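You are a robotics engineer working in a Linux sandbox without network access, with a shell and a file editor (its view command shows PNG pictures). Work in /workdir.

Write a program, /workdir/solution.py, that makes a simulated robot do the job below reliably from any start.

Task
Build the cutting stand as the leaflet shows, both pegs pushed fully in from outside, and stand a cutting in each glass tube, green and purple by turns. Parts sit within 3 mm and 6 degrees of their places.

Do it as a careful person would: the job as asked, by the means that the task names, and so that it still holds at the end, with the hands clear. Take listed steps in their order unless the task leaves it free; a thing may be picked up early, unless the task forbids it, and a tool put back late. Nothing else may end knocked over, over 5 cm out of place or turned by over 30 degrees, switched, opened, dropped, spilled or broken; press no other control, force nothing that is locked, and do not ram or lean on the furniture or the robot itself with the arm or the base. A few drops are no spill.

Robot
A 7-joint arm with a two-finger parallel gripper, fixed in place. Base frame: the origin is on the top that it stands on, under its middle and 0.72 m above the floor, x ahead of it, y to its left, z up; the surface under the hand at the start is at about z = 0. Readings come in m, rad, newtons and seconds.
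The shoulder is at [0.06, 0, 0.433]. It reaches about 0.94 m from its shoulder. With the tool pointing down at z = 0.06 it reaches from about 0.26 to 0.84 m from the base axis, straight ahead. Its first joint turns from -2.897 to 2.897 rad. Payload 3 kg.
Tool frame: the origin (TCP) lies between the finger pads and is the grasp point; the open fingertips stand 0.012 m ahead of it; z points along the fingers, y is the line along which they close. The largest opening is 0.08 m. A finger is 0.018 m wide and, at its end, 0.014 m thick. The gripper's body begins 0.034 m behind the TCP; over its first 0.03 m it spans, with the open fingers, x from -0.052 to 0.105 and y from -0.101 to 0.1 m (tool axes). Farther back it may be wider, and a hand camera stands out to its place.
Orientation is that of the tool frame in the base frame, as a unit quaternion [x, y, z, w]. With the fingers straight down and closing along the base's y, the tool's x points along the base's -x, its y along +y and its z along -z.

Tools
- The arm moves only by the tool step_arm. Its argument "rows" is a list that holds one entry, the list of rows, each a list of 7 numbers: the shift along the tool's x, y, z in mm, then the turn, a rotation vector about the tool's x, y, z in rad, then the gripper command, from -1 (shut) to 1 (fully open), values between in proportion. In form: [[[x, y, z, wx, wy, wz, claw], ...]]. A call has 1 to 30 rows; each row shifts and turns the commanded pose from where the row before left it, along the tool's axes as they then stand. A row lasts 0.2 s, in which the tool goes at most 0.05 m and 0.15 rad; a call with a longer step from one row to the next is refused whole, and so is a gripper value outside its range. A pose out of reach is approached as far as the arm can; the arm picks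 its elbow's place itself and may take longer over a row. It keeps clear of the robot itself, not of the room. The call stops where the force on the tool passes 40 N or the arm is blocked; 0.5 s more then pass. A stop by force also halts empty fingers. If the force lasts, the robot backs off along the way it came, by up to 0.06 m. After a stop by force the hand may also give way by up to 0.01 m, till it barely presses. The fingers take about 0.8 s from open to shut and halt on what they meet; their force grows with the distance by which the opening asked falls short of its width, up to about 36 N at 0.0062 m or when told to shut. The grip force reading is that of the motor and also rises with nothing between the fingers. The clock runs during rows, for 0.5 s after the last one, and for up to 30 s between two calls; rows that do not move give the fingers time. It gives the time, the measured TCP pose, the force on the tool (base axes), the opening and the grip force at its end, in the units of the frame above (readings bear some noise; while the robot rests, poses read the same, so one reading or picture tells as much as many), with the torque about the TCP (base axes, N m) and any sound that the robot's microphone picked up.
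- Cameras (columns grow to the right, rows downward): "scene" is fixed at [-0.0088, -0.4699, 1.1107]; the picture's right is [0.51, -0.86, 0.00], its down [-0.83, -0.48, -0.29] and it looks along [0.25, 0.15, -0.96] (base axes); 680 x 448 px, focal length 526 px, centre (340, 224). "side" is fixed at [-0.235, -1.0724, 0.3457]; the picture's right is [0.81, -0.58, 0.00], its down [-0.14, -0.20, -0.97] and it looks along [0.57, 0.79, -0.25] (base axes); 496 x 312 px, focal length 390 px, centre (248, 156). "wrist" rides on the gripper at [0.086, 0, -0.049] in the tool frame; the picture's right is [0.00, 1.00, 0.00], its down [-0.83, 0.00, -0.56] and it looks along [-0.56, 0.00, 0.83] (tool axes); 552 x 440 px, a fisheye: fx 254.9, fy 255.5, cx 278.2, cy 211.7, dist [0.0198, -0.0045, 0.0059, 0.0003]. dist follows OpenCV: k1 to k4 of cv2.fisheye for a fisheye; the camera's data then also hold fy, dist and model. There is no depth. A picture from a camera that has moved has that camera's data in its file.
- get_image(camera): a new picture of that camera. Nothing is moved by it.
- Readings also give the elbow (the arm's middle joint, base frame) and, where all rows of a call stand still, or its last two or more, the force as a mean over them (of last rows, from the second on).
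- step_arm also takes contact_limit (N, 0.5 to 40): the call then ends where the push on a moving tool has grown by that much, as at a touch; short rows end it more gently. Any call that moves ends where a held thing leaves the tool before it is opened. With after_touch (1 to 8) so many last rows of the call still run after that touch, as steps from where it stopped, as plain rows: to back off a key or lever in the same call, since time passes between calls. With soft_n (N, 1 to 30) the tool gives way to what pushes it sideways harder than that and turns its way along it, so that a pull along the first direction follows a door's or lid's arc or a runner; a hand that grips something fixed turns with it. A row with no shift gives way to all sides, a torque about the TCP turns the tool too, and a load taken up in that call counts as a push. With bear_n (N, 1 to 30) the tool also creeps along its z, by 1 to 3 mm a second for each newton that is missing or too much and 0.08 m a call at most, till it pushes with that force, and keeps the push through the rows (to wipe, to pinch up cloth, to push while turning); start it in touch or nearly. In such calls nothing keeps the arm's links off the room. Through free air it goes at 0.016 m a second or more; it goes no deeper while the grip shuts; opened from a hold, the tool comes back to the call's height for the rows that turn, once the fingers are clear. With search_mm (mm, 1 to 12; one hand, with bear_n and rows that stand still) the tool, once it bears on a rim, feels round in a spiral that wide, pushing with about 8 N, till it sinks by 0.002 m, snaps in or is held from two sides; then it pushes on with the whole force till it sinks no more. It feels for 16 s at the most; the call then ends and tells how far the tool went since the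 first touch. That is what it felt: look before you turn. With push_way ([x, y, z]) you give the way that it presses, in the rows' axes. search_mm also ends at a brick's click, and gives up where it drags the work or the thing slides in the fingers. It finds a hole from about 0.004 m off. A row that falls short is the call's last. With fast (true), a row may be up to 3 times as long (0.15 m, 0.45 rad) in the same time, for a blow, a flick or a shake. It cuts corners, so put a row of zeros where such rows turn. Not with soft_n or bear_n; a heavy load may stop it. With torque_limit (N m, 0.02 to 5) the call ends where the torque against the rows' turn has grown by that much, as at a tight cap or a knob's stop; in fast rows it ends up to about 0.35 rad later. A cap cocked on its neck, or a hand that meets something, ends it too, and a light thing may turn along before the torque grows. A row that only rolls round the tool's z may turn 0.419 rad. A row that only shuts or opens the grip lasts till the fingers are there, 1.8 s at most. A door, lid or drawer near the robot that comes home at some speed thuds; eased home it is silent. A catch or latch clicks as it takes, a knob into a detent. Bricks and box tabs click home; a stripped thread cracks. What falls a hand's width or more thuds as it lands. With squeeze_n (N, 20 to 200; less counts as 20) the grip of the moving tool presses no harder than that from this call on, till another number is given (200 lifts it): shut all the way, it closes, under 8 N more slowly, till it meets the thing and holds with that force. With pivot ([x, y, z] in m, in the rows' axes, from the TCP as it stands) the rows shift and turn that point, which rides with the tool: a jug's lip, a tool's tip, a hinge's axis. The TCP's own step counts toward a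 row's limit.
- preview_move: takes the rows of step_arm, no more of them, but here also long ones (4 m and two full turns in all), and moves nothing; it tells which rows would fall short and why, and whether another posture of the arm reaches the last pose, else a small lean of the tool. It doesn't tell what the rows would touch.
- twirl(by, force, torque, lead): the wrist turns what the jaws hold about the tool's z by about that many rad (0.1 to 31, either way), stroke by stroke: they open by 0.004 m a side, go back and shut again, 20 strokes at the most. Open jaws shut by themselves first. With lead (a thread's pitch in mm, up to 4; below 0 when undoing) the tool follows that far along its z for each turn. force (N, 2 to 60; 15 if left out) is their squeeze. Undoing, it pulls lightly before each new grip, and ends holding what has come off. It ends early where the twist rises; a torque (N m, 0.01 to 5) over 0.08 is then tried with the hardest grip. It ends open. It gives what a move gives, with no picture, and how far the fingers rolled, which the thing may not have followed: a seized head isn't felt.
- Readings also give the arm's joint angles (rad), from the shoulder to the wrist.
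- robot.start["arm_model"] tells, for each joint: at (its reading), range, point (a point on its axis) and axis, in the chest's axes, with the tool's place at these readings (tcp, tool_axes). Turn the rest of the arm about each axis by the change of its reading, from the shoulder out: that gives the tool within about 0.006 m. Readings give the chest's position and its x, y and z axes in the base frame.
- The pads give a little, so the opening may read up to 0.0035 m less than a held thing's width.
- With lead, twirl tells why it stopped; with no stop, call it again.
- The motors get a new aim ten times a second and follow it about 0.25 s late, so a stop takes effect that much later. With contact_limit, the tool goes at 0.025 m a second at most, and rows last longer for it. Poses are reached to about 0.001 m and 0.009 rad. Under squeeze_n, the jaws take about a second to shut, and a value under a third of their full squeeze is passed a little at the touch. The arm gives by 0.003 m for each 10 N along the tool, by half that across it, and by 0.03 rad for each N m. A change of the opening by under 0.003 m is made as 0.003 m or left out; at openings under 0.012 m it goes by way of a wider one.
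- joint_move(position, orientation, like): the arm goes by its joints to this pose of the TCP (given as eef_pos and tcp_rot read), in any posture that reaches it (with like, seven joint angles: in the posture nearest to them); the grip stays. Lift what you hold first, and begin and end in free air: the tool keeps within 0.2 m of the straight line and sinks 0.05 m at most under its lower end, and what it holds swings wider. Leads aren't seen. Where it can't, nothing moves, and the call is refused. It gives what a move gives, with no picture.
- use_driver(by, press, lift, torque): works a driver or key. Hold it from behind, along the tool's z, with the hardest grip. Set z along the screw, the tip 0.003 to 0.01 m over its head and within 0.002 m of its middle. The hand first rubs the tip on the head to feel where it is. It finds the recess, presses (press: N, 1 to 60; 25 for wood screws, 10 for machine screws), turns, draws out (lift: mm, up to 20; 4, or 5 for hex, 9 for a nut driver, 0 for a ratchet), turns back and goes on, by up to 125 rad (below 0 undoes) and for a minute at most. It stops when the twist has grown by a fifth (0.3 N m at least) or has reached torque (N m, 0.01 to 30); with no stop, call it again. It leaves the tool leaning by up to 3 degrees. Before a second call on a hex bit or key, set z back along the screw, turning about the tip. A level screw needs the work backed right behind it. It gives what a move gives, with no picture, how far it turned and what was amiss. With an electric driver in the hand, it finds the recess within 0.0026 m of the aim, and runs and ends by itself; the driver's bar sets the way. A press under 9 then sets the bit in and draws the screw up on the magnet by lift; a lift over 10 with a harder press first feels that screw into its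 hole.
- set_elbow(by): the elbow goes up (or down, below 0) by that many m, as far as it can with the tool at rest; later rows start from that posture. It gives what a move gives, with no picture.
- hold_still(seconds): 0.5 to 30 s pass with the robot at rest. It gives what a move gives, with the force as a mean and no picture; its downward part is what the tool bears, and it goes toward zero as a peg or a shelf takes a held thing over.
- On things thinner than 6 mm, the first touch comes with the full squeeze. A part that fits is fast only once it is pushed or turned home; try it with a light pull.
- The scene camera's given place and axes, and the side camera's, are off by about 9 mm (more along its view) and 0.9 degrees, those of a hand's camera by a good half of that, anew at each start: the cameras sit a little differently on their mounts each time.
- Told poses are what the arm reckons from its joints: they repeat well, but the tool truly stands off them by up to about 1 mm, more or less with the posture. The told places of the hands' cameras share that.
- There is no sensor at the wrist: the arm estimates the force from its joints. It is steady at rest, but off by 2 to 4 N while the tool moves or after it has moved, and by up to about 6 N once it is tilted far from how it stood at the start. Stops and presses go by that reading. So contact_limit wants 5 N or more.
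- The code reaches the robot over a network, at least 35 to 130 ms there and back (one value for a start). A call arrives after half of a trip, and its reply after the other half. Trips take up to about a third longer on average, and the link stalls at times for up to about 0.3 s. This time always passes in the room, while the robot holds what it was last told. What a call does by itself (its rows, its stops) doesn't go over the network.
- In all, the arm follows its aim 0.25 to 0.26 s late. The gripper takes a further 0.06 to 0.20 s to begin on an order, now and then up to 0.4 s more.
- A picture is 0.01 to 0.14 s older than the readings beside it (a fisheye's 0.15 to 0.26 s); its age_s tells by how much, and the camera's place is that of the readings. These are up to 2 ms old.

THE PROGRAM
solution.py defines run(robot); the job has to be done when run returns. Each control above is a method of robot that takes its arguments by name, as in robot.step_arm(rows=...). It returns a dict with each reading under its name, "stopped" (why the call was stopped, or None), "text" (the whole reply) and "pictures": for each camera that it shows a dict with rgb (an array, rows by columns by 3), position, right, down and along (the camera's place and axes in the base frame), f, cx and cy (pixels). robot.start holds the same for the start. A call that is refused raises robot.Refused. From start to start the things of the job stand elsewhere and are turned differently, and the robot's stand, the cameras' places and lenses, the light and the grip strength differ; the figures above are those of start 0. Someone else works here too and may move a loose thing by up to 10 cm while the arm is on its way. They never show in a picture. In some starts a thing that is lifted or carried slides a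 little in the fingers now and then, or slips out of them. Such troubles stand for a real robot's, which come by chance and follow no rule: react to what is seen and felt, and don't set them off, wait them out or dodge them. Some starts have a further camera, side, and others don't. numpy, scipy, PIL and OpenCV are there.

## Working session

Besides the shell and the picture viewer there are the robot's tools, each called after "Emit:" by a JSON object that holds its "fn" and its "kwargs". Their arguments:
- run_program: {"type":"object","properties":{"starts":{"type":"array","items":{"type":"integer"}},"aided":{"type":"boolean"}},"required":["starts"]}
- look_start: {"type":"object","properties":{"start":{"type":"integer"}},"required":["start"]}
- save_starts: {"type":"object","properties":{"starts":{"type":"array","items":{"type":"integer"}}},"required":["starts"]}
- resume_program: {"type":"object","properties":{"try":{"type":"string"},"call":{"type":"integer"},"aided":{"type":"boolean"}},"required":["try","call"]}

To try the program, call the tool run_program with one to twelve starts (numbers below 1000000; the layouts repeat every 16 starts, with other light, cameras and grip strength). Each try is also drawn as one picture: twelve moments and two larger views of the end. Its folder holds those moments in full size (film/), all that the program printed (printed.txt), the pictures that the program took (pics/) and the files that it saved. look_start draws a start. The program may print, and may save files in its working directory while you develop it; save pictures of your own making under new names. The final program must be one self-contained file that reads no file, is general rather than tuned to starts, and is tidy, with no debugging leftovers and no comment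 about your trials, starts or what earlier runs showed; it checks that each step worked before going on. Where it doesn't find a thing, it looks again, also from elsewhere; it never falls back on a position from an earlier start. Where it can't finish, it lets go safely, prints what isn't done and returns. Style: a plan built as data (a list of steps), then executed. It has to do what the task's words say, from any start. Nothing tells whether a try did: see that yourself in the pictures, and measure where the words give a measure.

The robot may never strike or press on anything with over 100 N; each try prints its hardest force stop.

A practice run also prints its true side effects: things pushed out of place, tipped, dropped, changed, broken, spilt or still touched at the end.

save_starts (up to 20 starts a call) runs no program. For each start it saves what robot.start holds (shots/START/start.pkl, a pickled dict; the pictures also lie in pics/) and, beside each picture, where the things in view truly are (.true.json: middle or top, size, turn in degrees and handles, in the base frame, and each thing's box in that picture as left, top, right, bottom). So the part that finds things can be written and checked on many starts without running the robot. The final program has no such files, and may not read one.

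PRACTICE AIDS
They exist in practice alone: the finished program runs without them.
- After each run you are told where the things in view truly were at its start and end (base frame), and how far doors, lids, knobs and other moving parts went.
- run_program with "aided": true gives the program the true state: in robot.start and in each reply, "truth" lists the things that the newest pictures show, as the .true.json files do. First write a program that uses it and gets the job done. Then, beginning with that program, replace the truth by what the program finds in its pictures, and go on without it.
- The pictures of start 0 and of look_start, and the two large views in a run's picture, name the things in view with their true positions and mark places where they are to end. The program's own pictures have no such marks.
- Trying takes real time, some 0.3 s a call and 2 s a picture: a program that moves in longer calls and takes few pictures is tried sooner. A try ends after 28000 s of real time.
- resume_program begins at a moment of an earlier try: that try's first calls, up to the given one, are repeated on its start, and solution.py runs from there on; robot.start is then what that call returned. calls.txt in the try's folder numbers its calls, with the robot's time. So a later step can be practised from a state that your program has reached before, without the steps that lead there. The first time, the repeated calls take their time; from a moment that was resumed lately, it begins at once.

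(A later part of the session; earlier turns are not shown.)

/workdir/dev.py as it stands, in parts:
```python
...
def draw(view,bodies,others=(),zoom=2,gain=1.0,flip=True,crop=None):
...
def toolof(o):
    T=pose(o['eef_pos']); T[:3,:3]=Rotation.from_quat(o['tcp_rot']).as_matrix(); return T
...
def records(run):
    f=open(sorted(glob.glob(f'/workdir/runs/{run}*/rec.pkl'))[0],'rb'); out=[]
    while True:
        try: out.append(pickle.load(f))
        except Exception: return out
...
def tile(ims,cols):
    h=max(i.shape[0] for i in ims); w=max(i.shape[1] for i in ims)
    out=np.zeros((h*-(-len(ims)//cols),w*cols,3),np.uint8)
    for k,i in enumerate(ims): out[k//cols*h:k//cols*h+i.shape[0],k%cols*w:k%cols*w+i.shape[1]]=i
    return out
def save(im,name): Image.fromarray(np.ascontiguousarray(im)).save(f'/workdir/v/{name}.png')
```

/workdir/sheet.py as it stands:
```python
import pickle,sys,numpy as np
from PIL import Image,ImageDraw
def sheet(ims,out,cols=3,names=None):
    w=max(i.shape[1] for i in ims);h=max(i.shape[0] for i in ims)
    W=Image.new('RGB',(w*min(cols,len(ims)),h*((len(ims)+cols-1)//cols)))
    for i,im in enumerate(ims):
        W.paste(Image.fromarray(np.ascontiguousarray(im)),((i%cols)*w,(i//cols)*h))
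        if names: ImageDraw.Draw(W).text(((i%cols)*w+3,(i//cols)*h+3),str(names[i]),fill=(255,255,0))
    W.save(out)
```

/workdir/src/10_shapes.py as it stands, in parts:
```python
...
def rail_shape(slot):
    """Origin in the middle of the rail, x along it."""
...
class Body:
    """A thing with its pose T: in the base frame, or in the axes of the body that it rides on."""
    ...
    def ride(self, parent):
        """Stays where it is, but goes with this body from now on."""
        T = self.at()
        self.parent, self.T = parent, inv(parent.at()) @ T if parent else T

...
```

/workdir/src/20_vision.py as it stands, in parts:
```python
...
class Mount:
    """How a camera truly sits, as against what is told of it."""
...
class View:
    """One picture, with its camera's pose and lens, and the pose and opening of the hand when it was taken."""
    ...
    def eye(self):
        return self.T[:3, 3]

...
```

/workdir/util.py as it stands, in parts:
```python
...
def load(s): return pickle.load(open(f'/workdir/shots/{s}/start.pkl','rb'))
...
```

Emit:
{"fn": "run_program", "kwargs": {"starts": [3,5,7,14]}}

```text
start 3: the program ran to its end; ended at 296 s after 203 calls; force stops 0; side effects: cs peg1 is still touched; picture: runs/008_start3/film.png
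truly, at the start (base frame, m): cutting stand base middle [0.35, 0.313, 0.011], turned 85.0 degrees; stand end middle [0.223, 0.087, 0.067], turned 91.0 degrees; cross peg middle [0.42, 0.088, 0.015], turned -60.0 degrees; stand end middle [0.303, 0.088, 0.067], turned 91.0 degrees; cross peg middle [0.375, 0.088, 0.015], turned -60.0 degrees; lower rail middle [0.309, -0.002, 0.02], turned -179.0 degrees; top rail middle [0.31, -0.089, 0.02], turned -179.0 degrees; glass tube middle [0.335, 0.54, 0.066], turned 90.0 degrees; mint cutting middle [0.212, 0.497, 0.011], turned 85.0 degrees; glass tube middle [0.335, 0.59, 0.066], turned 90.0 degrees; inch plant cutting middle [0.218, 0.692, 0.086], turned 94.0 degrees; glass tube middle [0.335, 0.64, 0.066], turned 90.0 degrees; mint cutting middle [0.194, 0.625, 0.05], turned -165.0 degrees; glass tube middle [0.335, 0.69, 0.066], turned 90.0 degrees; inch plant cutting middle [0.14, 0.829, 0.008], turned -63.0 degrees; glass tube middle [0.335, 0.74, 0.066], turned 90.0 degrees
truly, at the end (base frame, m): cutting stand base middle [0.351, 0.317, 0.011], turned 85.0 degrees; stand end middle [0.341, 0.201, 0.064], turned 85.0 degrees; cross peg middle [0.399, 0.563, 0.015], turned -72.0 degrees; stand end middle [0.362, 0.436, 0.064], turned 85.0 degrees; cross peg middle [0.34, 0.189, 0.121], turned 84.0 degrees; lower rail middle [0.351, 0.318, 0.051], turned -95.0 degrees; top rail middle [0.351, 0.319, 0.093], turned -95.0 degrees; glass tube middle [0.335, 0.54, 0.066], turned 90.0 degrees; mint cutting middle [0.212, 0.497, 0.011], turned 85.0 degrees; glass tube middle [0.335, 0.59, 0.066], turned 90.0 degrees; inch plant cutting middle [0.218, 0.692, 0.086], turned 94.0 degrees; glass tube middle [0.335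, 0.64, 0.066], turned 90.0 degrees; mint cutting middle [0.194, 0.625, 0.05], turned -165.0 degrees; glass tube middle [0.335, 0.69, 0.066], turned 90.0 degrees; inch plant cutting middle [0.14, 0.829, 0.008], turned -63.0 degrees; glass tube middle [0.335, 0.74, 0.066], turned 90.0 degrees
: (0.62, 32), 'end': (0.24, 22), 'peg': (0.61, 8), 'base': (0.37, 4)} base [350.93 314.1   22.62  -0.08  -0.02  84.81] held [ 18.18   0.24   3.77 179.95  15.42  -0.12]
[192]   above 23 (0, 0) [[-1.1, 0.22, 0.96]] [-0.04  0.71  0.06]
[194] measure {'lower rail': (0.48, 8), 'top rail': (0.67, 28), 'end': (0.35, 22), 'peg': (0.21, 3), 'base': (0.32, 4)} base [351.19 314.62  22.67   0.02  -0.08  84.85] held [ 18.25   0.24   3.89 179.95  15.45  -0.12]
[194]   above 23 (0, 0) [[-1.18, 0.38, -0.51]] [ 0.    0.07 -0.02]
[196] measure {'lower rail': (0.43, 8), 'top rail': (0.66, 28), 'end': (0.32, 22), 'peg': (0.23, 3), 'base': (0.33, 4)} base [351.   314.63  22.61   0.03  -0.07  84.85] held [ 18.3    0.24   3.97 179.95  15.47  -0.12]
[196]   above 23 (0, 0) [[-0.24, 0.01, -0.65]] [0.02 0.03 0.03]
[198] measure {'lower rail': (0.52, 8), 'top rail': (0.65, 28), 'end': (0.27, 26), 'peg': (0.41, 3), 'base': (0.52, 4)} base [351.11 316.01  22.82   0.    -0.03  84.75] held [ 17.89   0.24   3.28 179.95  15.28  -0.12]
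[198]   above 23 (0, 0) [[-1.29, -0.5, 0.18]] [0.04 0.32 0.12]
[200] measure {'lower rail': (0.2, 16), 'top rail': (0.56, 39), 'end': (0.17, 28), 'peg': (0.77, 1), 'base': (0.34, 6)} base [351.49 316.03  22.76  -0.01  -0.05  84.77] held [ 17.93   0.24   3.31 179.95  15.26  -0.12]
[200]   inside [[-0.33, -0.21, 0.37]] [ 1.2 -3.6  1.3]
  [201] t=294.8 step_arm stopped: stopped in row 3: the force on the tool changed by as much as was asked; the commanded pose now lies on the row's line, as far along as the tool got F=[1.2, -0.1, -2.0]
[203] measure {'lower rail': (0.16, 8), 'top rail': (0.6, 42), 'end': (0.43, 25), 'peg': (0.38, 4), 'base': (0.91, 2)} base [351.   316.81  22.44   0.05  -0.02  84.75] held [ 18.65   0.09   3.51 179.94  15.04  -0.16]
[203]   home [[-5.12, -0.5, 0.7]] [ 1.1  0.  -2.1]
Traceback (most recent call last):
  File "solution.py", line 1690, in run
    _run(_Rec(robot))
    ~~~~^^^^^^^^^^^^^
  File "solution.py", line 1650, in run
    carry_out(worker, step)
    ~~~~~~~~~^^^^^^^^^^^^^^
  File "solution.py", line 1639, in carry_out
    worker.place(take.part, take.grip, seat, step)
    ~~~~~~~~~~~~^^^^^^^^^^^^^^^^^^^^^^^^^^^^^^^^^^
  File "solution.py", line 1596, in place
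    self.insert(part, goal, unit(way[-1]), step.mouths)
    ~~~~~~~~~~~^^^^^^^^^^^^^^^^^^^^^^^^^^^^^^^^^^^^^^^^
  File "solution.py", line 1583, in insert
    raise Trouble(f"the {part.name} doesn't go home")
<run_path>.Trouble: the peg doesn't go home

real 367 cpu 35

start 5: the program ran to its end; ended at 207 s after 184 calls; force stops 0; side effects: cs end0 is still touched; picture: runs/008_start5/film.png
truly, at the start (base frame, m): cutting stand base middle [0.409, -0.316, 0.011], turned -1.0 degrees; stand end middle [0.187, -0.194, 0.067], turned 1.0 degrees; cross peg middle [0.189, -0.391, 0.015], turned -150.0 degrees; stand end middle [0.188, -0.274, 0.067], turned 1.0 degrees; cross peg middle [0.188, -0.346, 0.015], turned -150.0 degrees; lower rail middle [0.098, -0.281, 0.02], turned 91.0 degrees; top rail middle [0.011, -0.282, 0.02], turned 91.0 degrees; glass tube middle [0.64, -0.335, 0.066], turned 0.0 degrees; mint cutting middle [0.59, -0.231, 0.014], turned 22.0 degrees; glass tube middle [0.69, -0.335, 0.066], turned 0.0 degrees; inch plant cutting middle [0.789, -0.218, 0.086], turned 0.0 degrees; glass tube middle [0.74, -0.335, 0.066], turned 0.0 degrees; mint cutting middle [0.639, -0.135, 0.014], turned -106.0 degrees; glass tube middle [0.79, -0.335, 0.066], turned 0.0 degrees; inch plant cutting middle [0.839, -0.218, 0.086], turned 0.0 degrees; glass tube middle [0.84, -0.335, 0.066], turned 0.0 degrees
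truly, at the end (base frame, m): cutting stand base middle [0.41, -0.316, 0.011], turned -1.0 degrees; stand end middle [0.291, -0.312, 0.082], turned -2.0 degrees; cross peg middle [0.189, -0.391, 0.015], turned -178.0 degrees; stand end middle [0.528, -0.319, 0.063], turned -1.0 degrees; cross peg middle [0.188, -0.346, 0.015], turned -178.0 degrees; lower rail middle [0.098, -0.281, 0.02], turned 91.0 degrees; top rail middle [0.011, -0.282, 0.02], turned 91.0 degrees; glass tube middle [0.64, -0.335, 0.066], turned 0.0 degrees; mint cutting middle [0.59, -0.231, 0.014], turned 22.0 degrees; glass tube middle [0.69, -0.335, 0.066], turned 0.0 degrees; inch plant cutting middle [0.789, -0.218, 0.086], turned 0.0 degrees; glass tube middle [0.74, -0.335, 0.066], turned 0.0 degrees; mint cutting middle [0.639, -0.135, 0.014], turned -106.0 degrees; glass tube middle [0.79, -0.335, 0.066], turned 0.0 degrees; inch plant cutting middle [0.839, -0.218, 0.086], turned 0.0 degrees; glass tube middle [0.84, -0.335, 0.066], turned 0.0 degrees
-0.35, -0.03]] [-0.05  0.22  0.06]
  [171] t=197.5 step_arm stopped: stopped in row 2: the force on the tool changed by as much as was asked; the commanded pose now lies on the row's line, as far along as the tool got F=[0.9, -0.7, 1.0]
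[173] measure {'end': (0.82, 62), 'base': (0.84, 146)} base [ 409.48 -315.88   21.71    0.07    0.02   -1.44] held [ -43.47    0.71   73.26 -149.56    0.36  -91.01]
[173]   inside [[0.74, -0.13, 6.17]] [ 1.  -0.7  0.6]
[175] measure {'end': (0.84, 60), 'base': (0.83, 146)} base [ 409.57 -316.01   21.65    0.11    0.01   -1.42] held [ -43.52    0.59   73.18 -149.49    0.4   -90.94]
[175]   above 18.0 (-0.6, 0.7) [[-0.4, -0.36, 0.09]] [ 0.1  -0.19 -0.2 ]
[177] measure {'end': (0.81, 60), 'base': (0.85, 145)} base [ 409.21 -315.83   21.94    0.06    0.     -1.51] held [ -43.48    0.55   73.17 -149.49    0.39  -90.87]
[177]   above 18.0 (-0.6, 0.7) [[0.74, 0.12, -0.05]] [-0.02  0.46 -0.19]
[179] measure {'end': (0.83, 60), 'base': (0.86, 147)} base [ 409.29 -315.79   22.1     0.1     0.01   -1.57] held [ -43.5     0.5    73.09 -149.4     0.41  -90.84]
[179]   above 18.0 (-0.6, 0.7) [[-0.59, 0.01, 0.02]] [ 0.15 -0.27  0.39]
[181] measure {'end': (0.81, 60), 'base': (0.85, 147)} base [ 409.27 -315.72   22.01    0.02    0.06   -1.69] held [ -43.48    0.5    73.26 -149.57    0.39  -90.81]
[181]   above 18.0 (-0.6, 0.7) [[-0.09, 0.26, -0.44]] [-0.5   0.1  -0.04]
  [182] t=206.2 step_arm stopped: stopped in row 2: the force on the tool changed by as much as was asked; the commanded pose now lies on the row's line, as far along as the tool got F=[0.0, -0.2, 1.5]
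[184] measure {'end': (0.83, 60), 'base': (0.84, 146)} base [ 409.6  -316.03   22.07    0.02    0.11   -1.6 ] held [ -43.54    0.33   73.08 -149.43    0.53  -90.86]
[184]   inside [[0.19, 0.41, 5.84]] [ 0.  -0.1  1.2]
Traceback (most recent call last):
  File "solution.py", line 1690, in run
    _run(_Rec(robot))
    ~~~~^^^^^^^^^^^^^
  File "solution.py", line 1650, in run
    carry_out(worker, step)
    ~~~~~~~~~^^^^^^^^^^^^^^
  File "solution.py", line 1639, in carry_out
    worker.place(take.part, take.grip, seat, step)
    ~~~~~~~~~~~~^^^^^^^^^^^^^^^^^^^^^^^^^^^^^^^^^^
  File "solution.py", line 1596, in place
    self.insert(part, goal, unit(way[-1]), step.mouths)
    ~~~~~~~~~~~^^^^^^^^^^^^^^^^^^^^^^^^^^^^^^^^^^^^^^^^
  File "solution.py", line 1576, in insert
    raise Trouble(f"the {part.name} doesn't go in")
<run_path>.Trouble: the end doesn't go in

real 337 cpu 34

start 7: the program ran to its end; ended at 196 s after 126 calls; force stops 0; side effects: cs low is still touched; picture: runs/008_start7/film.png
truly, at the start (base frame, m): cutting stand base middle [0.346, 0.054, 0.011], turned -139.0 degrees; stand end middle [0.613, 0.14, 0.067], turned -137.0 degrees; cross peg middle [0.48, 0.286, 0.015], turned 72.0 degrees; stand end middle [0.559, 0.199, 0.067], turned -137.0 degrees; cross peg middle [0.511, 0.253, 0.015], turned 72.0 degrees; lower rail middle [0.621, 0.264, 0.02], turned -47.0 degrees; top rail middle [0.685, 0.323, 0.02], turned -47.0 degrees; glass tube middle [0.194, -0.12, 0.066], turned -135.0 degrees; mint cutting middle [0.36, -0.255, 0.013], turned -139.0 degrees; glass tube middle [0.158, -0.156, 0.066], turned -135.0 degrees; inch plant cutting middle [0.171, -0.309, 0.086], turned -135.0 degrees; glass tube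 middle [0.123, -0.191, 0.066], turned -135.0 degrees; mint cutting middle [0.305, -0.313, 0.013], turned 174.0 degrees; glass tube middle [0.088, -0.226, 0.066], turned -135.0 degrees; inch plant cutting middle [0.1, -0.327, 0.013], turned 129.0 degrees; glass tube middle [0.053, -0.262, 0.066], turned -135.0 degrees
truly, at the end (base frame, m): cutting stand base middle [0.346, 0.053, 0.011], turned -140.0 degrees; stand end middle [0.436, 0.13, 0.063], turned 41.0 degrees; cross peg middle [0.48, 0.286, 0.015], turned 138.0 degrees; stand end middle [0.257, -0.024, 0.063], turned -139.0 degrees; cross peg middle [0.511, 0.253, 0.015], turned 138.0 degrees; lower rail middle [0.346, 0.053, 0.051], turned 41.0 degrees; top rail middle [0.685, 0.323, 0.02], turned -47.0 degrees; glass tube middle [0.194, -0.12, 0.066], turned -135.0 degrees; mint cutting middle [0.36, -0.255, 0.013], turned -139.0 degrees; glass tube middle [0.158, -0.156, 0.066], turned -135.0 degrees; inch plant cutting middle [0.171, -0.309, 0.086], turned -135.0 degrees; glass tube middle [0.123, -0.191, 0.066], turned -135.0 degrees; mint cutting middle [0.305, -0.313, 0.013], turned 174.0 degrees; glass tube middle [0.088, -0.226, 0.066], turned -135.0 degrees; inch plant cutting middle [0.1, -0.327, 0.013], turned 129.0 degrees; glass tube middle [0.053, -0.262, 0.066], turned -135.0 degrees
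8, 2.5, -2.4]
[115] measure {'lower rail': (0.52, 111), 'end': (0.88, 11), 'base': (0.94, 30)} base [345.96  54.13  22.07  -0.07  -0.06  40.47] held [-27.16  -0.07  -0.34 179.98  15.48 179.6 ]
[115]   above 42.0 (0, 0) [[2.43, -1.74, 30.52], [1.9, 0.39, 14.91]] [-0.2   3.79  0.52]
[117] measure {'lower rail': (0.86, 90), 'end': (0.42, 26), 'base': (0.97, 32)} base [346.19  54.32  22.34  -0.05  -0.09  40.48] held [ -25.31    0.25   -1.29 -179.7    14.46 -179.93]
[117]   above 42.0 (0, 0) [[-2.49, 1.44, 4.12], [-2.56, 0.04, -1.68]] [-0.14  1.41 -0.34]
[119] measure {'lower rail': (0.86, 94), 'end': (0.74, 30), 'base': (0.98, 29)} base [346.05  54.17  21.84  -0.02  -0.08  40.4 ] held [ -25.17    0.28   -1.5  -179.58   14.6  -179.94]
[119]   above 42.0 (0, 0) [[-0.33, -0.08, 0.36], [-0.33, -0.66, 1.74]] [ 0.05 -0.34 -0.14]
[121] measure {'lower rail': (0.85, 95), 'end': (0.83, 28), 'base': (0.93, 31)} base [346.14  54.26  21.9   -0.06  -0.07  40.48] held [ -25.25    0.26   -1.44 -179.47   14.56 -179.94]
[121]   above 42.0 (0, 0) [[0.44, 0.44, -0.24], [0.44, -0.61, -0.43]] [ 0.57  0.05 -0.25]
[123] measure {'lower rail': (0.86, 93), 'end': (0.77, 27), 'base': (0.98, 26)} base [346.21  54.16  22.2    0.03  -0.14  40.53] held [ -25.31    0.23   -1.33 -179.4    14.47 -179.91]
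[123]   inside [[0.31, -0.25, 0.03], [0.3, 0.5, -1.25]] [-0.3  1.  -0.6]
  [124] t=194.9 step_arm stopped: stopped in row 5: the force on the tool changed by as much as was asked; the commanded pose now lies on the row's line, as far along as the tool got F=[0.6, 1.0, -0.4]
[126] measure {'lower rail': (0.93, 84), 'end': (0.77, 23), 'base': (0.74, 56)} base [345.71  54.99  20.7    0.15  -0.19  40.69] held [ -25.14    0.28   -1.59 -179.36   14.59 -179.96]
[126]   home [[-0.3, -0.49, 2.82], [-0.31, -0.2, 1.97]] [0.4 0.9 0.2]
Traceback (most recent call last):
  File "solution.py", line 1690, in run
    _run(_Rec(robot))
    ~~~~^^^^^^^^^^^^^
  File "solution.py", line 1650, in run
    carry_out(worker, step)
    ~~~~~~~~~^^^^^^^^^^^^^^
  File "solution.py", line 1639, in carry_out
    worker.place(take.part, take.grip, seat, step)
    ~~~~~~~~~~~~^^^^^^^^^^^^^^^^^^^^^^^^^^^^^^^^^^
  File "solution.py", line 1596, in place
    self.insert(part, goal, unit(way[-1]), step.mouths)
    ~~~~~~~~~~~^^^^^^^^^^^^^^^^^^^^^^^^^^^^^^^^^^^^^^^^
  File "solution.py", line 1583, in insert
    raise Trouble(f"the {part.name} doesn't go home")
<run_path>.Trouble: the lower rail doesn't go home

real 259 cpu 31

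start 14: the program ran to its end; ended at 301 s after 208 calls; force stops 0; side effects: cs tube2 is still touched; picture: runs/008_start14/film.png
truly, at the start (base frame, m): cutting stand base middle [0.337, 0.39, 0.011], turned 65.0 degrees; stand end middle [0.227, 0.131, 0.067], turned 85.0 degrees; cross peg middle [0.423, 0.112, 0.015], turned -66.0 degrees; stand end middle [0.306, 0.124, 0.067], turned 85.0 degrees; cross peg middle [0.378, 0.116, 0.015], turned -66.0 degrees; lower rail middle [0.303, 0.034, 0.02], turned 175.0 degrees; top rail middle [0.295, -0.053, 0.02], turned 175.0 degrees; glass tube middle [0.335, 0.59, 0.066], turned 90.0 degrees; mint cutting middle [0.213, 0.55, 0.013], turned 81.0 degrees; glass tube middle [0.335, 0.64, 0.066], turned 90.0 degrees; inch plant cutting middle [0.218, 0.739, 0.086], turned 90.0 degrees; glass tube middle [0.335, 0.69, 0.066], turned 90.0 degrees; mint cutting middle [0.218, 0.64, 0.086], turned 90.0 degrees; glass tube middle [0.335, 0.74, 0.066], turned 90.0 degrees; inch plant cutting middle [0.05, 0.758, 0.008], turned -125.0 degrees; glass tube middle [0.335, 0.79, 0.066], turned 90.0 degrees
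truly, at the end (base frame, m): cutting stand base middle [0.343, 0.403, 0.011], turned 65.0 degrees; stand end middle [0.294, 0.296, 0.063], turned 65.0 degrees; cross peg middle [0.4, 0.526, 0.105], turned -115.0 degrees; stand end middle [0.393, 0.51, 0.063], turned 65.0 degrees; cross peg middle [0.254, 0.195, 0.007], turned -158.0 degrees; lower rail middle [0.344, 0.403, 0.051], turned -115.0 degrees; top rail middle [0.344, 0.403, 0.093], turned -115.0 degrees; glass tube middle [0.335, 0.59, 0.066], turned 90.0 degrees; mint cutting middle [0.213, 0.55, 0.013], turned 81.0 degrees; glass tube middle [0.335, 0.64, 0.066], turned 90.0 degrees; inch plant cutting middle [0.218, 0.739, 0.086], turned 90.0 degrees; glass tube middle [0.335, 0.689, 0.164], turned 90.0 degrees; mint cutting middle [0.218, 0.64, 0.086], turned 90.0 degrees; glass tube middle [0.335, 0.74, 0.066], turned 90.0 degrees; inch plant cutting middle [0.05, 0.758, 0.008], turned -125.0 degrees; glass tube middle [0.335, 0.79, 0.066], turned 90.0 degrees
.53]] [-0.07  0.01  0.13]
[190] measure {'lower rail': (0.08, 13), 'top rail': (0.6, 54), 'end': (0.55, 33), 'peg': (0.74, 22), 'base': (0.59, 8)} base [335.51 386.71  22.87  -0.08   0.01  65.37] held [ 15.66   0.2   11.21 179.92 -14.4   -0.03]
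[190]   above 23 (0, 0) [[0.66, -0.47, 0.82]] [-0.07  0.27 -0.28]
[192] measure {'lower rail': (0.44, 13), 'top rail': (0.54, 56), 'end': (0.54, 34), 'peg': (0.72, 20), 'base': (0.3, 10)} base [334.84 384.78  22.57  -0.06   0.04  65.43] held [ 16.06   0.2   10.94 179.91 -14.34  -0.05]
[192]   above 23 (0, 0) [[1.94, 0.22, 0.53]] [ 0.12 -0.21  0.18]
[194] measure {'lower rail': (0.27, 11), 'top rail': (0.62, 48), 'end': (0.33, 32), 'peg': (0.8, 22), 'base': (0.29, 8)} base [334.85 384.65  22.62   0.01   0.1   65.44] held [ 16.15   0.2   10.88 179.89 -14.6   -0.07]
[194]   above 23 (0, 0) [[0.24, 0.34, 0.31]] [-0.22  0.42  0.18]
[196] measure {'lower rail': (0.81, 17), 'top rail': (0.66, 52), 'end': (0.17, 32), 'peg': (0.84, 18), 'base': (0.49, 12)} base [335.86 386.07  22.96  -0.02   0.04  65.57] held [ 17.31   0.12  12.26 179.88 -14.71  -0.03]
[196]   inside [[-1.59, -0.04, -1.41]] [-2.4 -3.1  0.9]
[198] measure {'lower rail': (0.25, 24), 'top rail': (0.49, 69), 'end': (0.21, 31), 'peg': (0.55, 10), 'base': (0.17, 14)} base [335.48 385.53  23.02  -0.     0.06  65.59] held [ 17.09   0.14  12.44 179.89 -14.89  -0.03]
[198]   home [[2.78, 0.36, -1.7]] [-2.  -2.5  0.8]
[202] measure {'lower rail': (0.08, 11), 'top rail': (0.54, 64), 'end': (0.23, 31), 'peg': (0.15, 14), 'base': (0.23, 16)} base [335.2  385.34  22.67  -0.01   0.06  65.48] held 
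[202] placed peg [ 0.23  0.02 -0.   -0.1   0.01 -0.06]
[202] === step tube t 284.3 cpu 34
[202] take tube 0.1 [   0.    0.  102. -180.    0. -135.]
[205] recognise tube Match(share=0.8400792605949171, count=33) [ 0.1   0.08  8.12  0.11 -0.09  0.  ]
[207] width 0.025 off [0.01 0.51 0.95 0.07 0.2  0.1 ]
Traceback (most recent call last):
  File "solution.py", line 1690, in run
    _run(_Rec(robot))
    ~~~~^^^^^^^^^^^^^
  File "solution.py", line 1650, in run
    carry_out(worker, step)
    ~~~~~~~~~^^^^^^^^^^^^^^
  File "solution.py", line 1639, in carry_out
    worker.place(take.part, take.grip, seat, step)
    ~~~~~~~~~~~~^^^^^^^^^^^^^^^^^^^^^^^^^^^^^^^^^^
  File "solution.py", line 1591, in place
    bench.go(put.q)
    ~~~~~~~~^^^^^^^
  File "solution.py", line 1350, in go
    raise Trouble("no free way for the arm")
<run_path>.Trouble: no free way for the arm

real 359 cpu 35
```

```bash
cd /workdir && cut -c1-230 runs/008_start14/printed.txt | sed 's/stopped in row.*got/STOP/' | head -150
```

```text
[26] === step end t 57.8 cpu 27
[26] take end 0.4 [  0.   0.  86. 180.  15.  90.]
[29] recognise end Match(share=0.7124748213682324, count=64) [  5.23 -89.91  25.95  -0.01   0.13  89.77]
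[31] width 0.012 off [-0.53 -0.98  0.2   0.15 -0.43 -0.31]
[35] measure {'end': (0.85, 60), 'base': (0.93, 174)} base [336.93 389.57  22.78  -0.13   0.12  65.68] held [  22.6     0.1    82.89 -164.92    0.05   90.01]
[37] measure {'end': (0.84, 58), 'base': (0.89, 162)} base [336.96 389.58  22.8   -0.19   0.13  65.65] held [  22.95    0.13   82.8  -164.21    0.07   90.01]
[37]   above 18.0 (0, 0) [[-0.01, -1.16, -0.35]] [ 0.65 -0.02  0.1 ]
[39] measure {'end': (0.84, 60), 'base': (0.91, 159)} base [336.9  389.5   22.69  -0.16   0.15  65.69] held [  22.05    0.12   83.06 -164.6     0.05   89.94]
[39]   above 18.0 (0, 0) [[0.33, 1.34, 0.1]] [-0.39  0.19 -0.38]
[41] measure {'end': (0.85, 58), 'base': (0.94, 161)} base [337.05 389.55  22.88  -0.02   0.03  65.63] held [  22.85    0.14   82.87 -164.22    0.09   89.95]
[41]   above 18.0 (0, 0) [[-0.39, -1.71, -0.68]] [ 0.82 -0.15  0.2 ]
[43] measure {'end': (0.84, 59), 'base': (0.91, 161)} base [336.96 389.59  22.66  -0.12   0.09  65.66] held [  22.78    0.13   82.86 -164.27    0.06   89.91]
[43]   above 18.0 (0, 0) [[-0.16, 0.56, 0.19]] [-0.4  -0.07  0.14]
[45] measure {'end': (0.87, 60), 'base': (0.92, 154)} base [337.1  389.9   22.79  -0.09   0.1   65.6 ] held [  23.1     0.15   82.79 -164.09    0.06   89.94]
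[45]   inside [[0.24, -0.18, -0.24]] [-0.7  1.  -0.7]
[47] measure {'end': (0.87, 60), 'base': (0.91, 149)} base [336.81 389.67  23.11  -0.08   0.01  65.6 ] held [  23.23    0.15   82.75 -163.92    0.08   89.97]
[47]   home [[0.78, -0.43, 0.26]] [-2.   0.7  4.9]
[51] measure {'end': (0.86, 66), 'base': (0.9, 177)} base [337.04 389.7   22.95  -0.18   0.07  65.62] held 
[51] placed end [-0.29 -0.09  0.04  0.09 -0.16  0.71]
[51] === step end t 95.0 cpu 28
[51] take end 1.2 [  0.   0.  86. 180. -30. -90.]
[54] recognise end Match(share=0.8773520932053075, count=33) [ 85.23 -89.92  25.88   0.08  -0.18  89.85]
[56] width 0.012 off [-0.08 -0.1  -0.25 -0.21  0.13  0.15]
[60] measure {'end': (0.86, 61), 'base': (0.89, 146)} base [337.2  389.91  22.78   0.02  -0.13  65.62] held [ -42.98    0.12   74.06 -150.08    0.04  -89.93]
[62] measure {'end': (0.76, 60), 'base': (0.87, 144)} base [337.35 390.52  22.83   0.01  -0.12  65.56] held [ -42.98   -0.02   74.03 -150.06    0.15  -89.99]
[62]   above 18.0 (0, 0) [[-0.24, -0.2, 0.32]] [ 0.15 -0.22  0.5 ]
[64] measure {'end': (0.76, 61), 'base': (0.84, 144)} base [337.22 390.37  23.06   0.02  -0.1   65.41] held [ -43.11   -0.09   74.2  -150.17    0.19  -89.94]
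[64]   inside [[0.02, -0.05, -0.77]] [-1.3  0.5  1. ]
  [65] t=116.2 step_arm stopped: STOP F=[0.2, 0.4, 1.2]
[67] measure {'end': (0.76, 60), 'base': (0.83, 143)} base [337.28 390.23  22.71   0.03  -0.14  65.5 ] held [ -43.93   -0.17   73.89 -149.72    0.3   -90.08]
[67]   home [[-0.05, -0.91, 0.32]] [0.2 0.2 1.1]
[71] measure {'end': (0.72, 33), 'base': (0.84, 157)} base [337.17 390.39  22.92   0.02  -0.12  65.52] held 
[71] placed end [-0.08 -0.01  0.01  0.12 -0.22  0.  ]
[71] === step lower rail t 122.3 cpu 29
[71] take lower rail 1.7 [ 24.     0.     6.03 180.   -20.     0.  ]
[74] recognise lower rail Match(share=0.9004916453987949, count=192) [ 0.21 -0.22 20.26  0.01  0.05 -0.05]
[76] width 0.0556 off [ 0.07  0.12 -0.22 -0.02 -0.22 -0.1 ]
[81] measure {'lower rail': (0.92, 121), 'end': (0.99, 6), 'base': (0.97, 30)} base [337.06 390.37  22.62   0.01  -0.01  65.34] held [-24.87   0.19  -2.39 179.89 -19.76   0.1 ]
[83] measure {'lower rail': (0.91, 121), 'end': (0.94, 10), 'base': (0.92, 30)} base [337.2  390.71  22.38  -0.04  -0.01  65.34] held [-24.89   0.19  -2.39 179.89 -19.75   0.1 ]
[83]   above 77.0 (0, 0) [[-0.25, -0.5, 0.35], [-0.25, -0.04, 0.55]] [-0.01 -0.05 -0.11]
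[85] measure {'lower rail': (0.92, 121), 'end': (0.88, 10), 'base': (0.96, 30)} base [337.23 390.76  22.37  -0.05  -0.08  65.37] held [-24.89   0.19  -2.38 179.88 -19.76   0.1 ]
[85]   above 77.0 (0, 0) [[-0.36, 1.08, -0.0], [-0.36, -0.45, 0.65]] [-0.03 -0.16  0.37]
[87] measure {'lower rail': (0.91, 121), 'end': (0.91, 10), 'base': (0.95, 30)} base [337.1  390.57  22.52  -0.06  -0.01  65.37] held [-24.87   0.19  -2.39 179.87 -19.76   0.1 ]
[87]   above 77.0 (0, 0) [[0.3, -0.5, -0.28], [0.3, 0.01, 0.21]] [-0.06 -0.12 -0.12]
[89] measure {'lower rail': (0.91, 121), 'end': (0.89, 10), 'base': (0.96, 30)} base [337.   390.71  22.76  -0.05  -0.09  65.42] held [-24.87   0.21  -2.39 179.92 -19.76   0.09]
[89]   above 77.0 (0, 0) [[-0.0, -0.64, -0.76], [-0.0, 0.03, 0.03]] [-0.01 -0.19 -0.16]
[91] measure {'lower rail': (0.9, 115), 'end': (0.77, 14), 'base': (0.95, 29)} base [336.88 390.49  22.65   0.01  -0.09  65.47] held [-24.92   0.21  -2.39 179.86 -19.77   0.09]
[91]   inside [[-0.19, 0.82, 1.03], [-0.18, -0.32, -0.67]] [1.  1.6 0.7]
[93] measure {'lower rail': (0.92, 107), 'end': (0.8, 30), 'base': (0.91, 38)} base [336.67 390.8   22.49   0.01  -0.1   65.34] held [-24.92   0.19  -2.4  179.85 -19.79   0.1 ]
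[93]   above 42.0 (0, 0) [[0.36, 0.09, 0.38], [0.36, 0.66, 0.04]] [-0.3   0.08 -0.14]
[95] measure {'lower rail': (0.92, 107), 'end': (0.81, 31), 'base': (0.96, 34)} base [336.71 390.48  22.54  -0.01  -0.19  65.38] held [-24.95   0.19  -2.35 179.84 -19.76   0.1 ]
[95]   above 42.0 (0, 0) [[-0.48, -0.5, -0.97], [-0.47, 0.18, 0.99]] [-0.05 -0.48 -0.16]
[97] measure {'lower rail': (0.91, 107), 'end': (0.77, 31), 'base': (0.94, 38)} base [337.03 390.84  22.43  -0.06  -0.14  65.44] held [-24.91   0.18  -2.39 179.84 -19.77   0.1 ]
[97]   above 42.0 (0, 0) [[0.05, 0.95, 0.55], [0.06, -0.11, -0.45]] [0.06 0.24 0.26]
[99] measure {'lower rail': (0.92, 107), 'end': (0.77, 30), 'base': (0.92, 38)} base [337.04 390.86  22.44  -0.04  -0.14  65.43] held [-24.92   0.19  -2.38 179.84 -19.76   0.1 ]
[99]   above 42.0 (0, 0) [[0.15, -0.64, 0.44], [0.15, 0.17, -0.25]] [ 0.05  0.17 -0.2 ]
[101] measure {'lower rail': (0.9, 95), 'end': (0.81, 25), 'base': (0.95, 28)} base [336.91 390.76  22.57  -0.    -0.13  65.45] held [-24.95   0.19  -2.37 179.84 -19.78   0.1 ]
[101]   inside [[-0.32, 0.09, -0.69], [-0.32, -0.25, -0.75]] [-0.5 -0.4  0.7]
  [102] t=158.4 step_arm stopped: STOP F=[0.7, 0.7, 1.6]
[104] measure {'lower rail': (0.87, 83), 'end': (0.51, 20), 'base': (0.84, 68)} base [336.86 391.09  22.21   0.1   -0.08  65.4 ] held [-24.84   0.2   -2.41 179.93 -19.77   0.1 ]
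[104]   home [[-0.94, 0.39, 0.88], [-0.94, -0.23, 1.06]] [0.7 0.6 1.9]
[108] measure {'lower rail': (0.87, 155), 'end': (0.73, 40), 'base': (0.68, 103)} base [336.63 390.43  22.87   0.02  -0.12  65.49] held 
[108] placed lower rail [ 0.28  0.04  0.13  0.01 -0.01  0.05]
[108] === step top rail t 164.3 cpu 30
[108] take top rail 1.1 [ 24.     0.     4.97 180.   -10.     0.  ]
[112] recognise top rail Match(share=0.9943994915113774, count=202) [ 0.12 86.47 19.98  0.01 -0.05 -0.05]
[114] width 0.0556 off [-0.54  0.1   0.31 -0.38  0.19  0.16]
[119] measure {'lower rail': (0.88, 45), 'top rail': (0.72, 118), 'end': (0.75, 10), 'base': (0.8, 8)} base [336.7  389.94  22.9   -0.01  -0.02  65.51] held [-23.9    0.18   0.37 179.86 -10.25  -0.06]
[121] measure {'lower rail': (0.87, 34), 'top rail': (0.7, 118), 'end': (0.73, 10), 'base': (0.86, 10)} base [336.65 390.16  22.76   0.01  -0.08  65.54] held [-23.72   0.21   0.36 179.96 -10.27  -0.07]
[121]   above 35.0 (0, 0) [[-0.6, 0.26, 0.53], [-0.6, -0.13, -0.22]] [0.18 0.18 0.09]
[123] measure {'lower rail': (0.93, 31), 'top rail': (0.73, 118), 'end': (0.67, 10), 'base': (0.74, 10)} base [336.8  390.06  22.72  -0.04  -0.05  65.59] held [ -23.6     0.23    0.37 -179.91  -10.26   -0.07]
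[123]   above 35.0 (0, 0) [[-0.47, 0.38, 0.06], [-0.47, 0.18, 0.53]] [-0.16 -0.11  0.05]
[125] measure {'lower rail': (0.87, 36), 'top rail': (0.79, 118), 'end': (0.57, 8), 'base': (0.79, 10)} base [336.84 390.08  22.71  -0.04  -0.09  65.57] held [-24.33   0.2    0.27 179.97 -10.25  -0.06]
[125]   above 35.0 (0, 0) [[1.62, -0.1, -0.59], [1.62, -0.31, 0.12]] [-0.29 -0.17  0.05]
[127] measure {'lower rail': (0.87, 30), 'top rail': (0.7, 118), 'end': (0.74, 10), 'base': (0.81, 10)} base [336.95 390.24  22.81  -0.04  -0.08  65.51] held [ -23.66    0.22    0.38 -179.93  -10.26   -0.07]
[127]   above 35.0 (0, 0) [[-1.56, -0.93, 0.45], [-1.56, 0.59, 0.1]] [ 0.24  0.08 -0.37]
  [128] t=192.4 step_arm stopped: STOP F=[-0.5, 0.1, 0.2]
[130] measure {'lower rail': (0.96, 26), 'top rail': (0.72, 118), 'end': (0.66, 9), 'base': (0.73, 10)} base [336.87 390.19  23.03  -0.04  -0.09  65.38] held [ -23.6     0.22    0.3  -179.89  -10.3    -0.06]
[130]   inside [[-0.68, -0.11, 6.37], [-0.68, 0.89, 6.07]] [-0.2  0.4  0.1]
[132] measure {'lower rail': (0.9, 33), 'top rail': (0.72, 118), 'end': (0.77, 10), 'base': (0.71, 10)} base [336.7  390.14  22.64  -0.05  -0.06  65.36] held [ -23.61    0.22    0.31 -179.84  -10.29   -0.05]
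[132]   above 35.0 (0, 0) [[-0.08, -0.67, 0.12], [-0.08, 0.28, -0.14]] [ 0.31  0.06 -0.23]
[134] measure {'lower rail': (0.91, 33), 'top rail': (0.73, 118), 'end': (0.86, 10), 'base': (0.75, 10)} base [336.8  390.27  22.7   -0.07  -0.1   65.37] held [ -23.58    0.23    0.31 -179.79  -10.29   -0.05]
[134]   above 35.0 (0, 0) [[-0.46, 0.74, 0.43], [-0.46, -0.3, -0.25]] [-0.36  0.17  0.25]
[136] measure {'lower rail': (0.91, 32), 'top rail': (0.79, 118), 'end': (0.69, 8), 'base': (0.78, 10)} base [337.05 390.33  22.91  -0.04  -0.07  65.39] held [ -24.33    0.26    0.21 -179.69  -10.28   -0.06]
[136]   above 35.0 (0, 0) [[1.46, 0.64, -1.2], [1.47, -0.36, -0.09]] [ 0.02 -0.27  0.24]
[138] measure {'lower rail': (0.89, 29), 'top rail': (0.71, 118), 'end': (0.74, 10), 'base': (0.68, 10)} base [337.   390.06  22.54  -0.05  -0.03  65.3 ] held [ -23.61    0.24    0.32 -179.73  -10.29   -0.05]
[138]   above 35.0 (0, 0) [[-1.03, -0.18, 0.51], [-1.02, 0.53, 0.4]] [ 0.42  0.03 -0.17]
[140] measure {'lower rail': (0.91, 25), 'top rail': (0.77, 112), 'end': (0.66, 9), 'base': (0.61, 10)} base [337.11 390.25  23.22  -0.02  -0.12  65.39] held [ -23.94    0.26    0.3  -179.71  -10.29   -0.06]
[140]   inside [[0.07, -0.83, -0.67], [0.07, -0.01, -0.8]] [0.2 0.5 0.9]
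[142] measure {'lower rail': (0.86, 24), 'top rail': (0.83, 108), 'end': (0.78, 23), 'base': (0.92, 6)} base [337.15 390.36  22.69   0.02  -0.17  65.17] held [ -24.24    0.31    0.25 -179.61  -10.24   -0.08]
[142]   home [[0.94, 0.05, 0.49], [0.94, -0.31, 0.54]] [-0.9  0.1  3.6]
[146] measure {'lower rail': (0.6, 26), 'top rail': (0.99, 172), 'end': (0.69, 33), 'base': (0.72, 14)} base [337.14 390.14  22.9   -0.     0.01  65.31] held 
[146] placed top rail [-0.53  0.14  0.06 -0.02  0.03 -0.  ]
[146] === step peg t 209.1 cpu 32
[146] take peg 1.7 [-17.28   0.     8.85 180.   -15.     0.  ]
[150] recognise peg Match(share=0.8394943225768304, count=31) [-111.78  -93.27   14.86   -0.05   -0.04   89.28]
[152] width 0.013 off [ 0.03  0.69 -0.26 -0.02 -0.33 -0.12]
[157] measure {'lower rail': (0.77, 10), 'top rail': (0.99, 58), 'end': (0.78, 28), 'peg': (0.84, 28), 'base': (0.68, 6)} base [337.2  390.01  23.03   0.02   0.04  65.36] held [ 15.3    0.54  12.99 179.93 -15.42   0.26]
[160] measure {'lower rail': (0.79, 9), 'top rail': (0.88, 56), 'end': (0.6, 32), 'peg': (0.9, 24), 'base': (0.68, 8)} base [336.77 389.82  22.81   0.03  -0.02  65.34] held [ 15.83   0.5   12.77 179.86 -16.11   0.39]
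[160]   above 23 (0, 0) [[-0.21, -0.18, 0.28]] [0.07 0.36 0.07]
[162] measure {'lower rail': (0.88, 9), 'top rail': (0.93, 54), 'end': (0.78, 32), 'peg': (0.89, 22), 'base': (0.56, 8)} base [336.78 389.96  22.88  -0.02   0.    65.34] held [ 15.97   0.47  12.67 179.8  -16.06   0.51]
[162]   above 23 (0, 0) [[-0.13, 0.26, -0.21]] [-0.01  0.24 -0.55]
[164] measure {'lower rail': (0.93, 9), 'top rail': (0.88, 55), 'end': (0.73, 32), 'peg': (0.87, 22), 'base': (0.85, 7)} base [336.71 390.03  22.94  -0.01  -0.03  65.35] held [ 16.25   0.43  12.48 179.73 -16.04   0.67]
[164]   above 23 (0, 0) [[-0.45, -0.48, 0.45]] [-0.14 -0.23  0.05]
[166] measure {'lower rail': (0.92, 9), 'top rail': (0.92, 50), 'end': (0.84, 32), 'peg': (0.87, 22), 'base': (0.53, 6)} base [336.95 389.99  22.65  -0.    -0.01  65.34] held [ 16.48   0.39  12.33 179.68 -15.97   0.79]
[166]   above 23 (0, 0) [[0.19, 0.26, 0.3]] [ 0.25 -0.03 -0.08]
[168] measure {'lower rail': (0.83, 16), 'top rail': (0.59, 55), 'end': (0.27, 32), 'peg': (0.8, 18), 'base': (0.25, 10)} base [336.37 388.5   23.26   0.01  -0.    65.35] held [ 16.38   0.3   12.39 179.7  -16.     0.81]
[168]   inside [[1.13, 0.02, -0.16]] [0.7 1.6 3. ]
[170] measure {'lower rail': (0.08, 18), 'top rail': (0.51, 67), 'end': (0.2, 31), 'peg': (0.46, 9), 'base': (0.24, 16)} base [336.71 389.36  23.45   0.05  -0.04  65.47] held [ 16.45   0.44  12.39 179.69 -16.     0.86]
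[170]   home [[-1.15, 0.27, 0.49]] [0.6 4.3 3.4]
[174] measure {'lower rail': (0.29, 18), 'top rail': (0.62, 62), 'end': (0.37, 31), 'peg': (0.55, 16), 'base': (0.62, 39)} base [336.96 388.5   23.04  -0.15  -0.05  65.4 ] held 
[174] placed peg [-0.36 -0.02  0.01  2.11 -0.   -0.16]
[174] === step peg t 243.1 cpu 33
[174] take peg 3.0 [-17.28   0.     8.85 180.   -15.     0.  ]
[178] recognise peg Match(share=0.917727949157838, count=31) [-66.28 -93.37  14.87   0.04  -0.07  90.13]
[180] width 0.013 off [0.24 0.59 0.11 0.04 0.2  0.07]
[185] measure {'lower rail': (0.28, 11), 'top rail': (0.53, 64), 'end': (0.24, 30), 'peg': (0.83, 26), 'base': (0.48, 6)} base [336.01 387.7   22.71  -0.02  -0.    65.42] held [ 14.55   0.17  12.1  180.   -14.24   0.01]
[188] measure {'lower rail': (0.09, 15), 'top rail': (0.6, 56), 'end': (0.49, 32), 'peg': (0.75, 22), 'base': (0.42, 10)} base [335.9  386.72  22.85  -0.09   0.03  65.36] held [ 15.36   0.19  11.61 179.96 -14.06  -0.01]
[188]   above 23 (0, 0) [[1.38, 0.32, 0.53]] [-0.07  0.01  0.13]
[190] measure {'lower rail': (0.08, 13), 'top rail': (0.6, 54), 'end': (0.55, 33), 'peg': (0.74, 22), 'base': (0.59, 8)} base [335.51 386.71  22.87  -0.08   0.01  65.37] held [ 15.66   0.2   11.21 179.92 -14.4   -0.03]
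[190]   above 23 (0, 0) [[0.66, -0.47, 0.82]] [-0.07  0.27 -0.28]
[192] measure {'lower rail': (0.44, 13), 'top rail': (0.54, 56), 'end': (0.54, 34), 'peg': (0.72, 20), 'base': (0.3, 10)} base [334.84 384.78  22.57  -0.06   0.04  65.43] held [ 16.06   0.2   10.94 179.91 -14.34  -0.05]
[192]   above 23 (0, 0) [[1.94, 0.22, 0.53]] [ 0.12 -0.21  0.18]
[194] measure {'lower rail': (0.27, 11), 'top rail': (0.62, 48), 'end': (0.33, 32), 'peg': (0.8, 22), 'base': (0.29, 8)} base [334.85 384.65  22.62   0.01   0.1   65.44] held [ 16.15   0.2   10.88 179.89 -14.6   -0.07]
[194]   above 23 (0, 0) [[0.24, 0.34, 0.31]] [-0.22  0.42  0.18]
[196] measure {'lower rail': (0.81, 17), 'top rail': (0.66, 52), 'end': (0.17, 32), 'peg': (0.84, 18), 'base': (0.49, 12)} base [335.86 386.07  22.96  -0.02   0.04  65.57] held [ 17.31   0.12  12.26 179.88 -14.71  -0.03]
[196]   inside [[-1.59, -0.04, -1.41]] [-2.4 -3.1  0.9]
[198] measure {'lower rail': (0.25, 24), 'top rail': (0.49, 69), 'end': (0.21, 31), 'peg': (0.55, 10), 'base': (0.17, 14)} base [335.48 385.53  23.02  -0.     0.06  65.59] held [ 17.09   0.14  12.44 179.89 -14.89  -0.03]
[198]   home [[2.78, 0.36, -1.7]] [-2.  -2.5  0.8]
[202] measure {'lower rail': (0.08, 11), 'top rail': (0.54, 64), 'end': (0.23, 31), 'peg': (0.15, 14), 'base': (0.23, 16)} base [335.2  385.34  22.67  -0.01   0.06  65.48] held 
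[202] placed peg [ 0.23  0.02 -0.   -0.1   0.01 -0.06]
[202] === step tube t 284.3 cpu 34
[202] take tube 0.1 [   0.    0.  102. -180.    0. -135.]
[205] recognise tube Match(share=0.8400792605949171, count=33) [ 0.1   0.08  8.12  0.11 -0.09  0.  ]
[207] width 0.025 off [0.01 0.51 0.95 0.07 0.2  0.1 ]
Traceback (most recent call last):
  File "solution.py", line 1690, in run
    _run(_Rec(robot))
    ~~~~^^^^^^^^^^^^^
  File "solution.py", line 1650, in run
    carry_out(worker, step)
    ~~~~~~~~~^^^^^^^^^^^^^^
  File "solution.py", line 1639, in carry_out
    worker.place(take.part, take.grip, seat, step)
    ~~~~~~~~~~~~^^^^^^^^^^^^^^^^^^^^^^^^^^^^^^^^^^
  File "solution.py", line 1591, in place
    bench.go(put.q)
    ~~~~~~~~^^^^^^^
  File "solution.py", line 1350, in go
    raise Trouble("no free way for the arm")
```

```bash
cd /workdir && cat >> dev.py <<'E'
def note(*a): pass
SHAPES={'table':table_shape,'mounting':mounting_shape,'board':board_shape,'tray':tray_shape,'base':base_shape,'leaflet':leaflet_shape,'counter':counter_shape,
 'lower rail':lambda:rail_shape(40.6),'top rail':lambda:rail_shape(28.8),'end':end_shape,'peg':peg_shape,'tube':tube_shape,'green cutting':cutting_shape,'purple cutting':cutting_shape}
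def notes(run):
    f=open(sorted(glob.glob(f'/workdir/runs/{run}*/notes.pkl'))[0],'rb'); out=[]
    while True:
        try: out.append(pickle.load(f))
        except Exception: return out
@functools.lru_cache(2)
def run_data(run): return records(run),notes(run)
def view_at(run,n,mounts):
    L,_=run_data(run)
    while L[n][0]!='get_image': n-=1
    m=n
    while isinstance(L[m][2],str) or 'eef_pos' not in L[m][2]: m-=1
    cam=L[n][1]['camera']; mt=Mount(); mt.T=mounts.get(cam,np.eye(4))
    return View(L[n][2]['pictures'][cam],mt,toolof(L[m][2]),round(L[m][2]['width'],3))
def state_at(run,n,first=True):
    """view of the picture at or before call n, and the bodies as noted first at or after n"""
    L,N=run_data(run); c=[x for x in N if x[0]>=n]; st=c[0][2] if first else [x for x in c if x[0]==c[0][0]][-1][2]
    v=view_at(run,n,st['mounts']); hand=Body('hand',None,v.tool); B=[]
    for name,kind,col,W,T,par in st['bodies']:
        if name not in SHAPES: continue
        b=Body(name,SHAPES[name](),W,kind=kind,colour=col); b.par=par
        if par=='hand': b.parent=hand; b.T=T
        B.append(b)
    for b in B:
        if b.par and b.par!='hand': b.ride([x for x in B if x.name==b.par][0])
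    return v,B
E
cat > ov.py <<'E'
from dev import *
run=sys.argv[1]; ims=[]; zoom=2; crop=None; cols=2; raw=False
for a in sys.argv[2:]:
    if a[0]=='z': zoom=int(a[1:]); continue
    if a[0]=='c': crop=list(map(int,a[1:].split(','))); continue
    if a[0]=='k': cols=int(a[1:]); continue
    if a=='raw': raw=not raw; continue
    if a[0]=='@': run=a[1:]; continue
    v,B=state_at(run,int(a))
    sh=[b for b in B if b.kind in('base','end','rail','peg','tube','cutting','board','tray')]
    im=np.ascontiguousarray(draw(v,[] if raw else sh,[b for b in B if b not in sh],zoom,gain=min(2.5,110/np.median(v.rgb)),crop=crop))
    cv2.putText(im,a,(8,25),0,.8,(255,255,0),2); ims.append(im)
save(tile(ims,cols),'ov')
E
python ov.py 008_start5 c130,90,430,400 z3 175 173 raw 175 173
```

```text
(no output)
```

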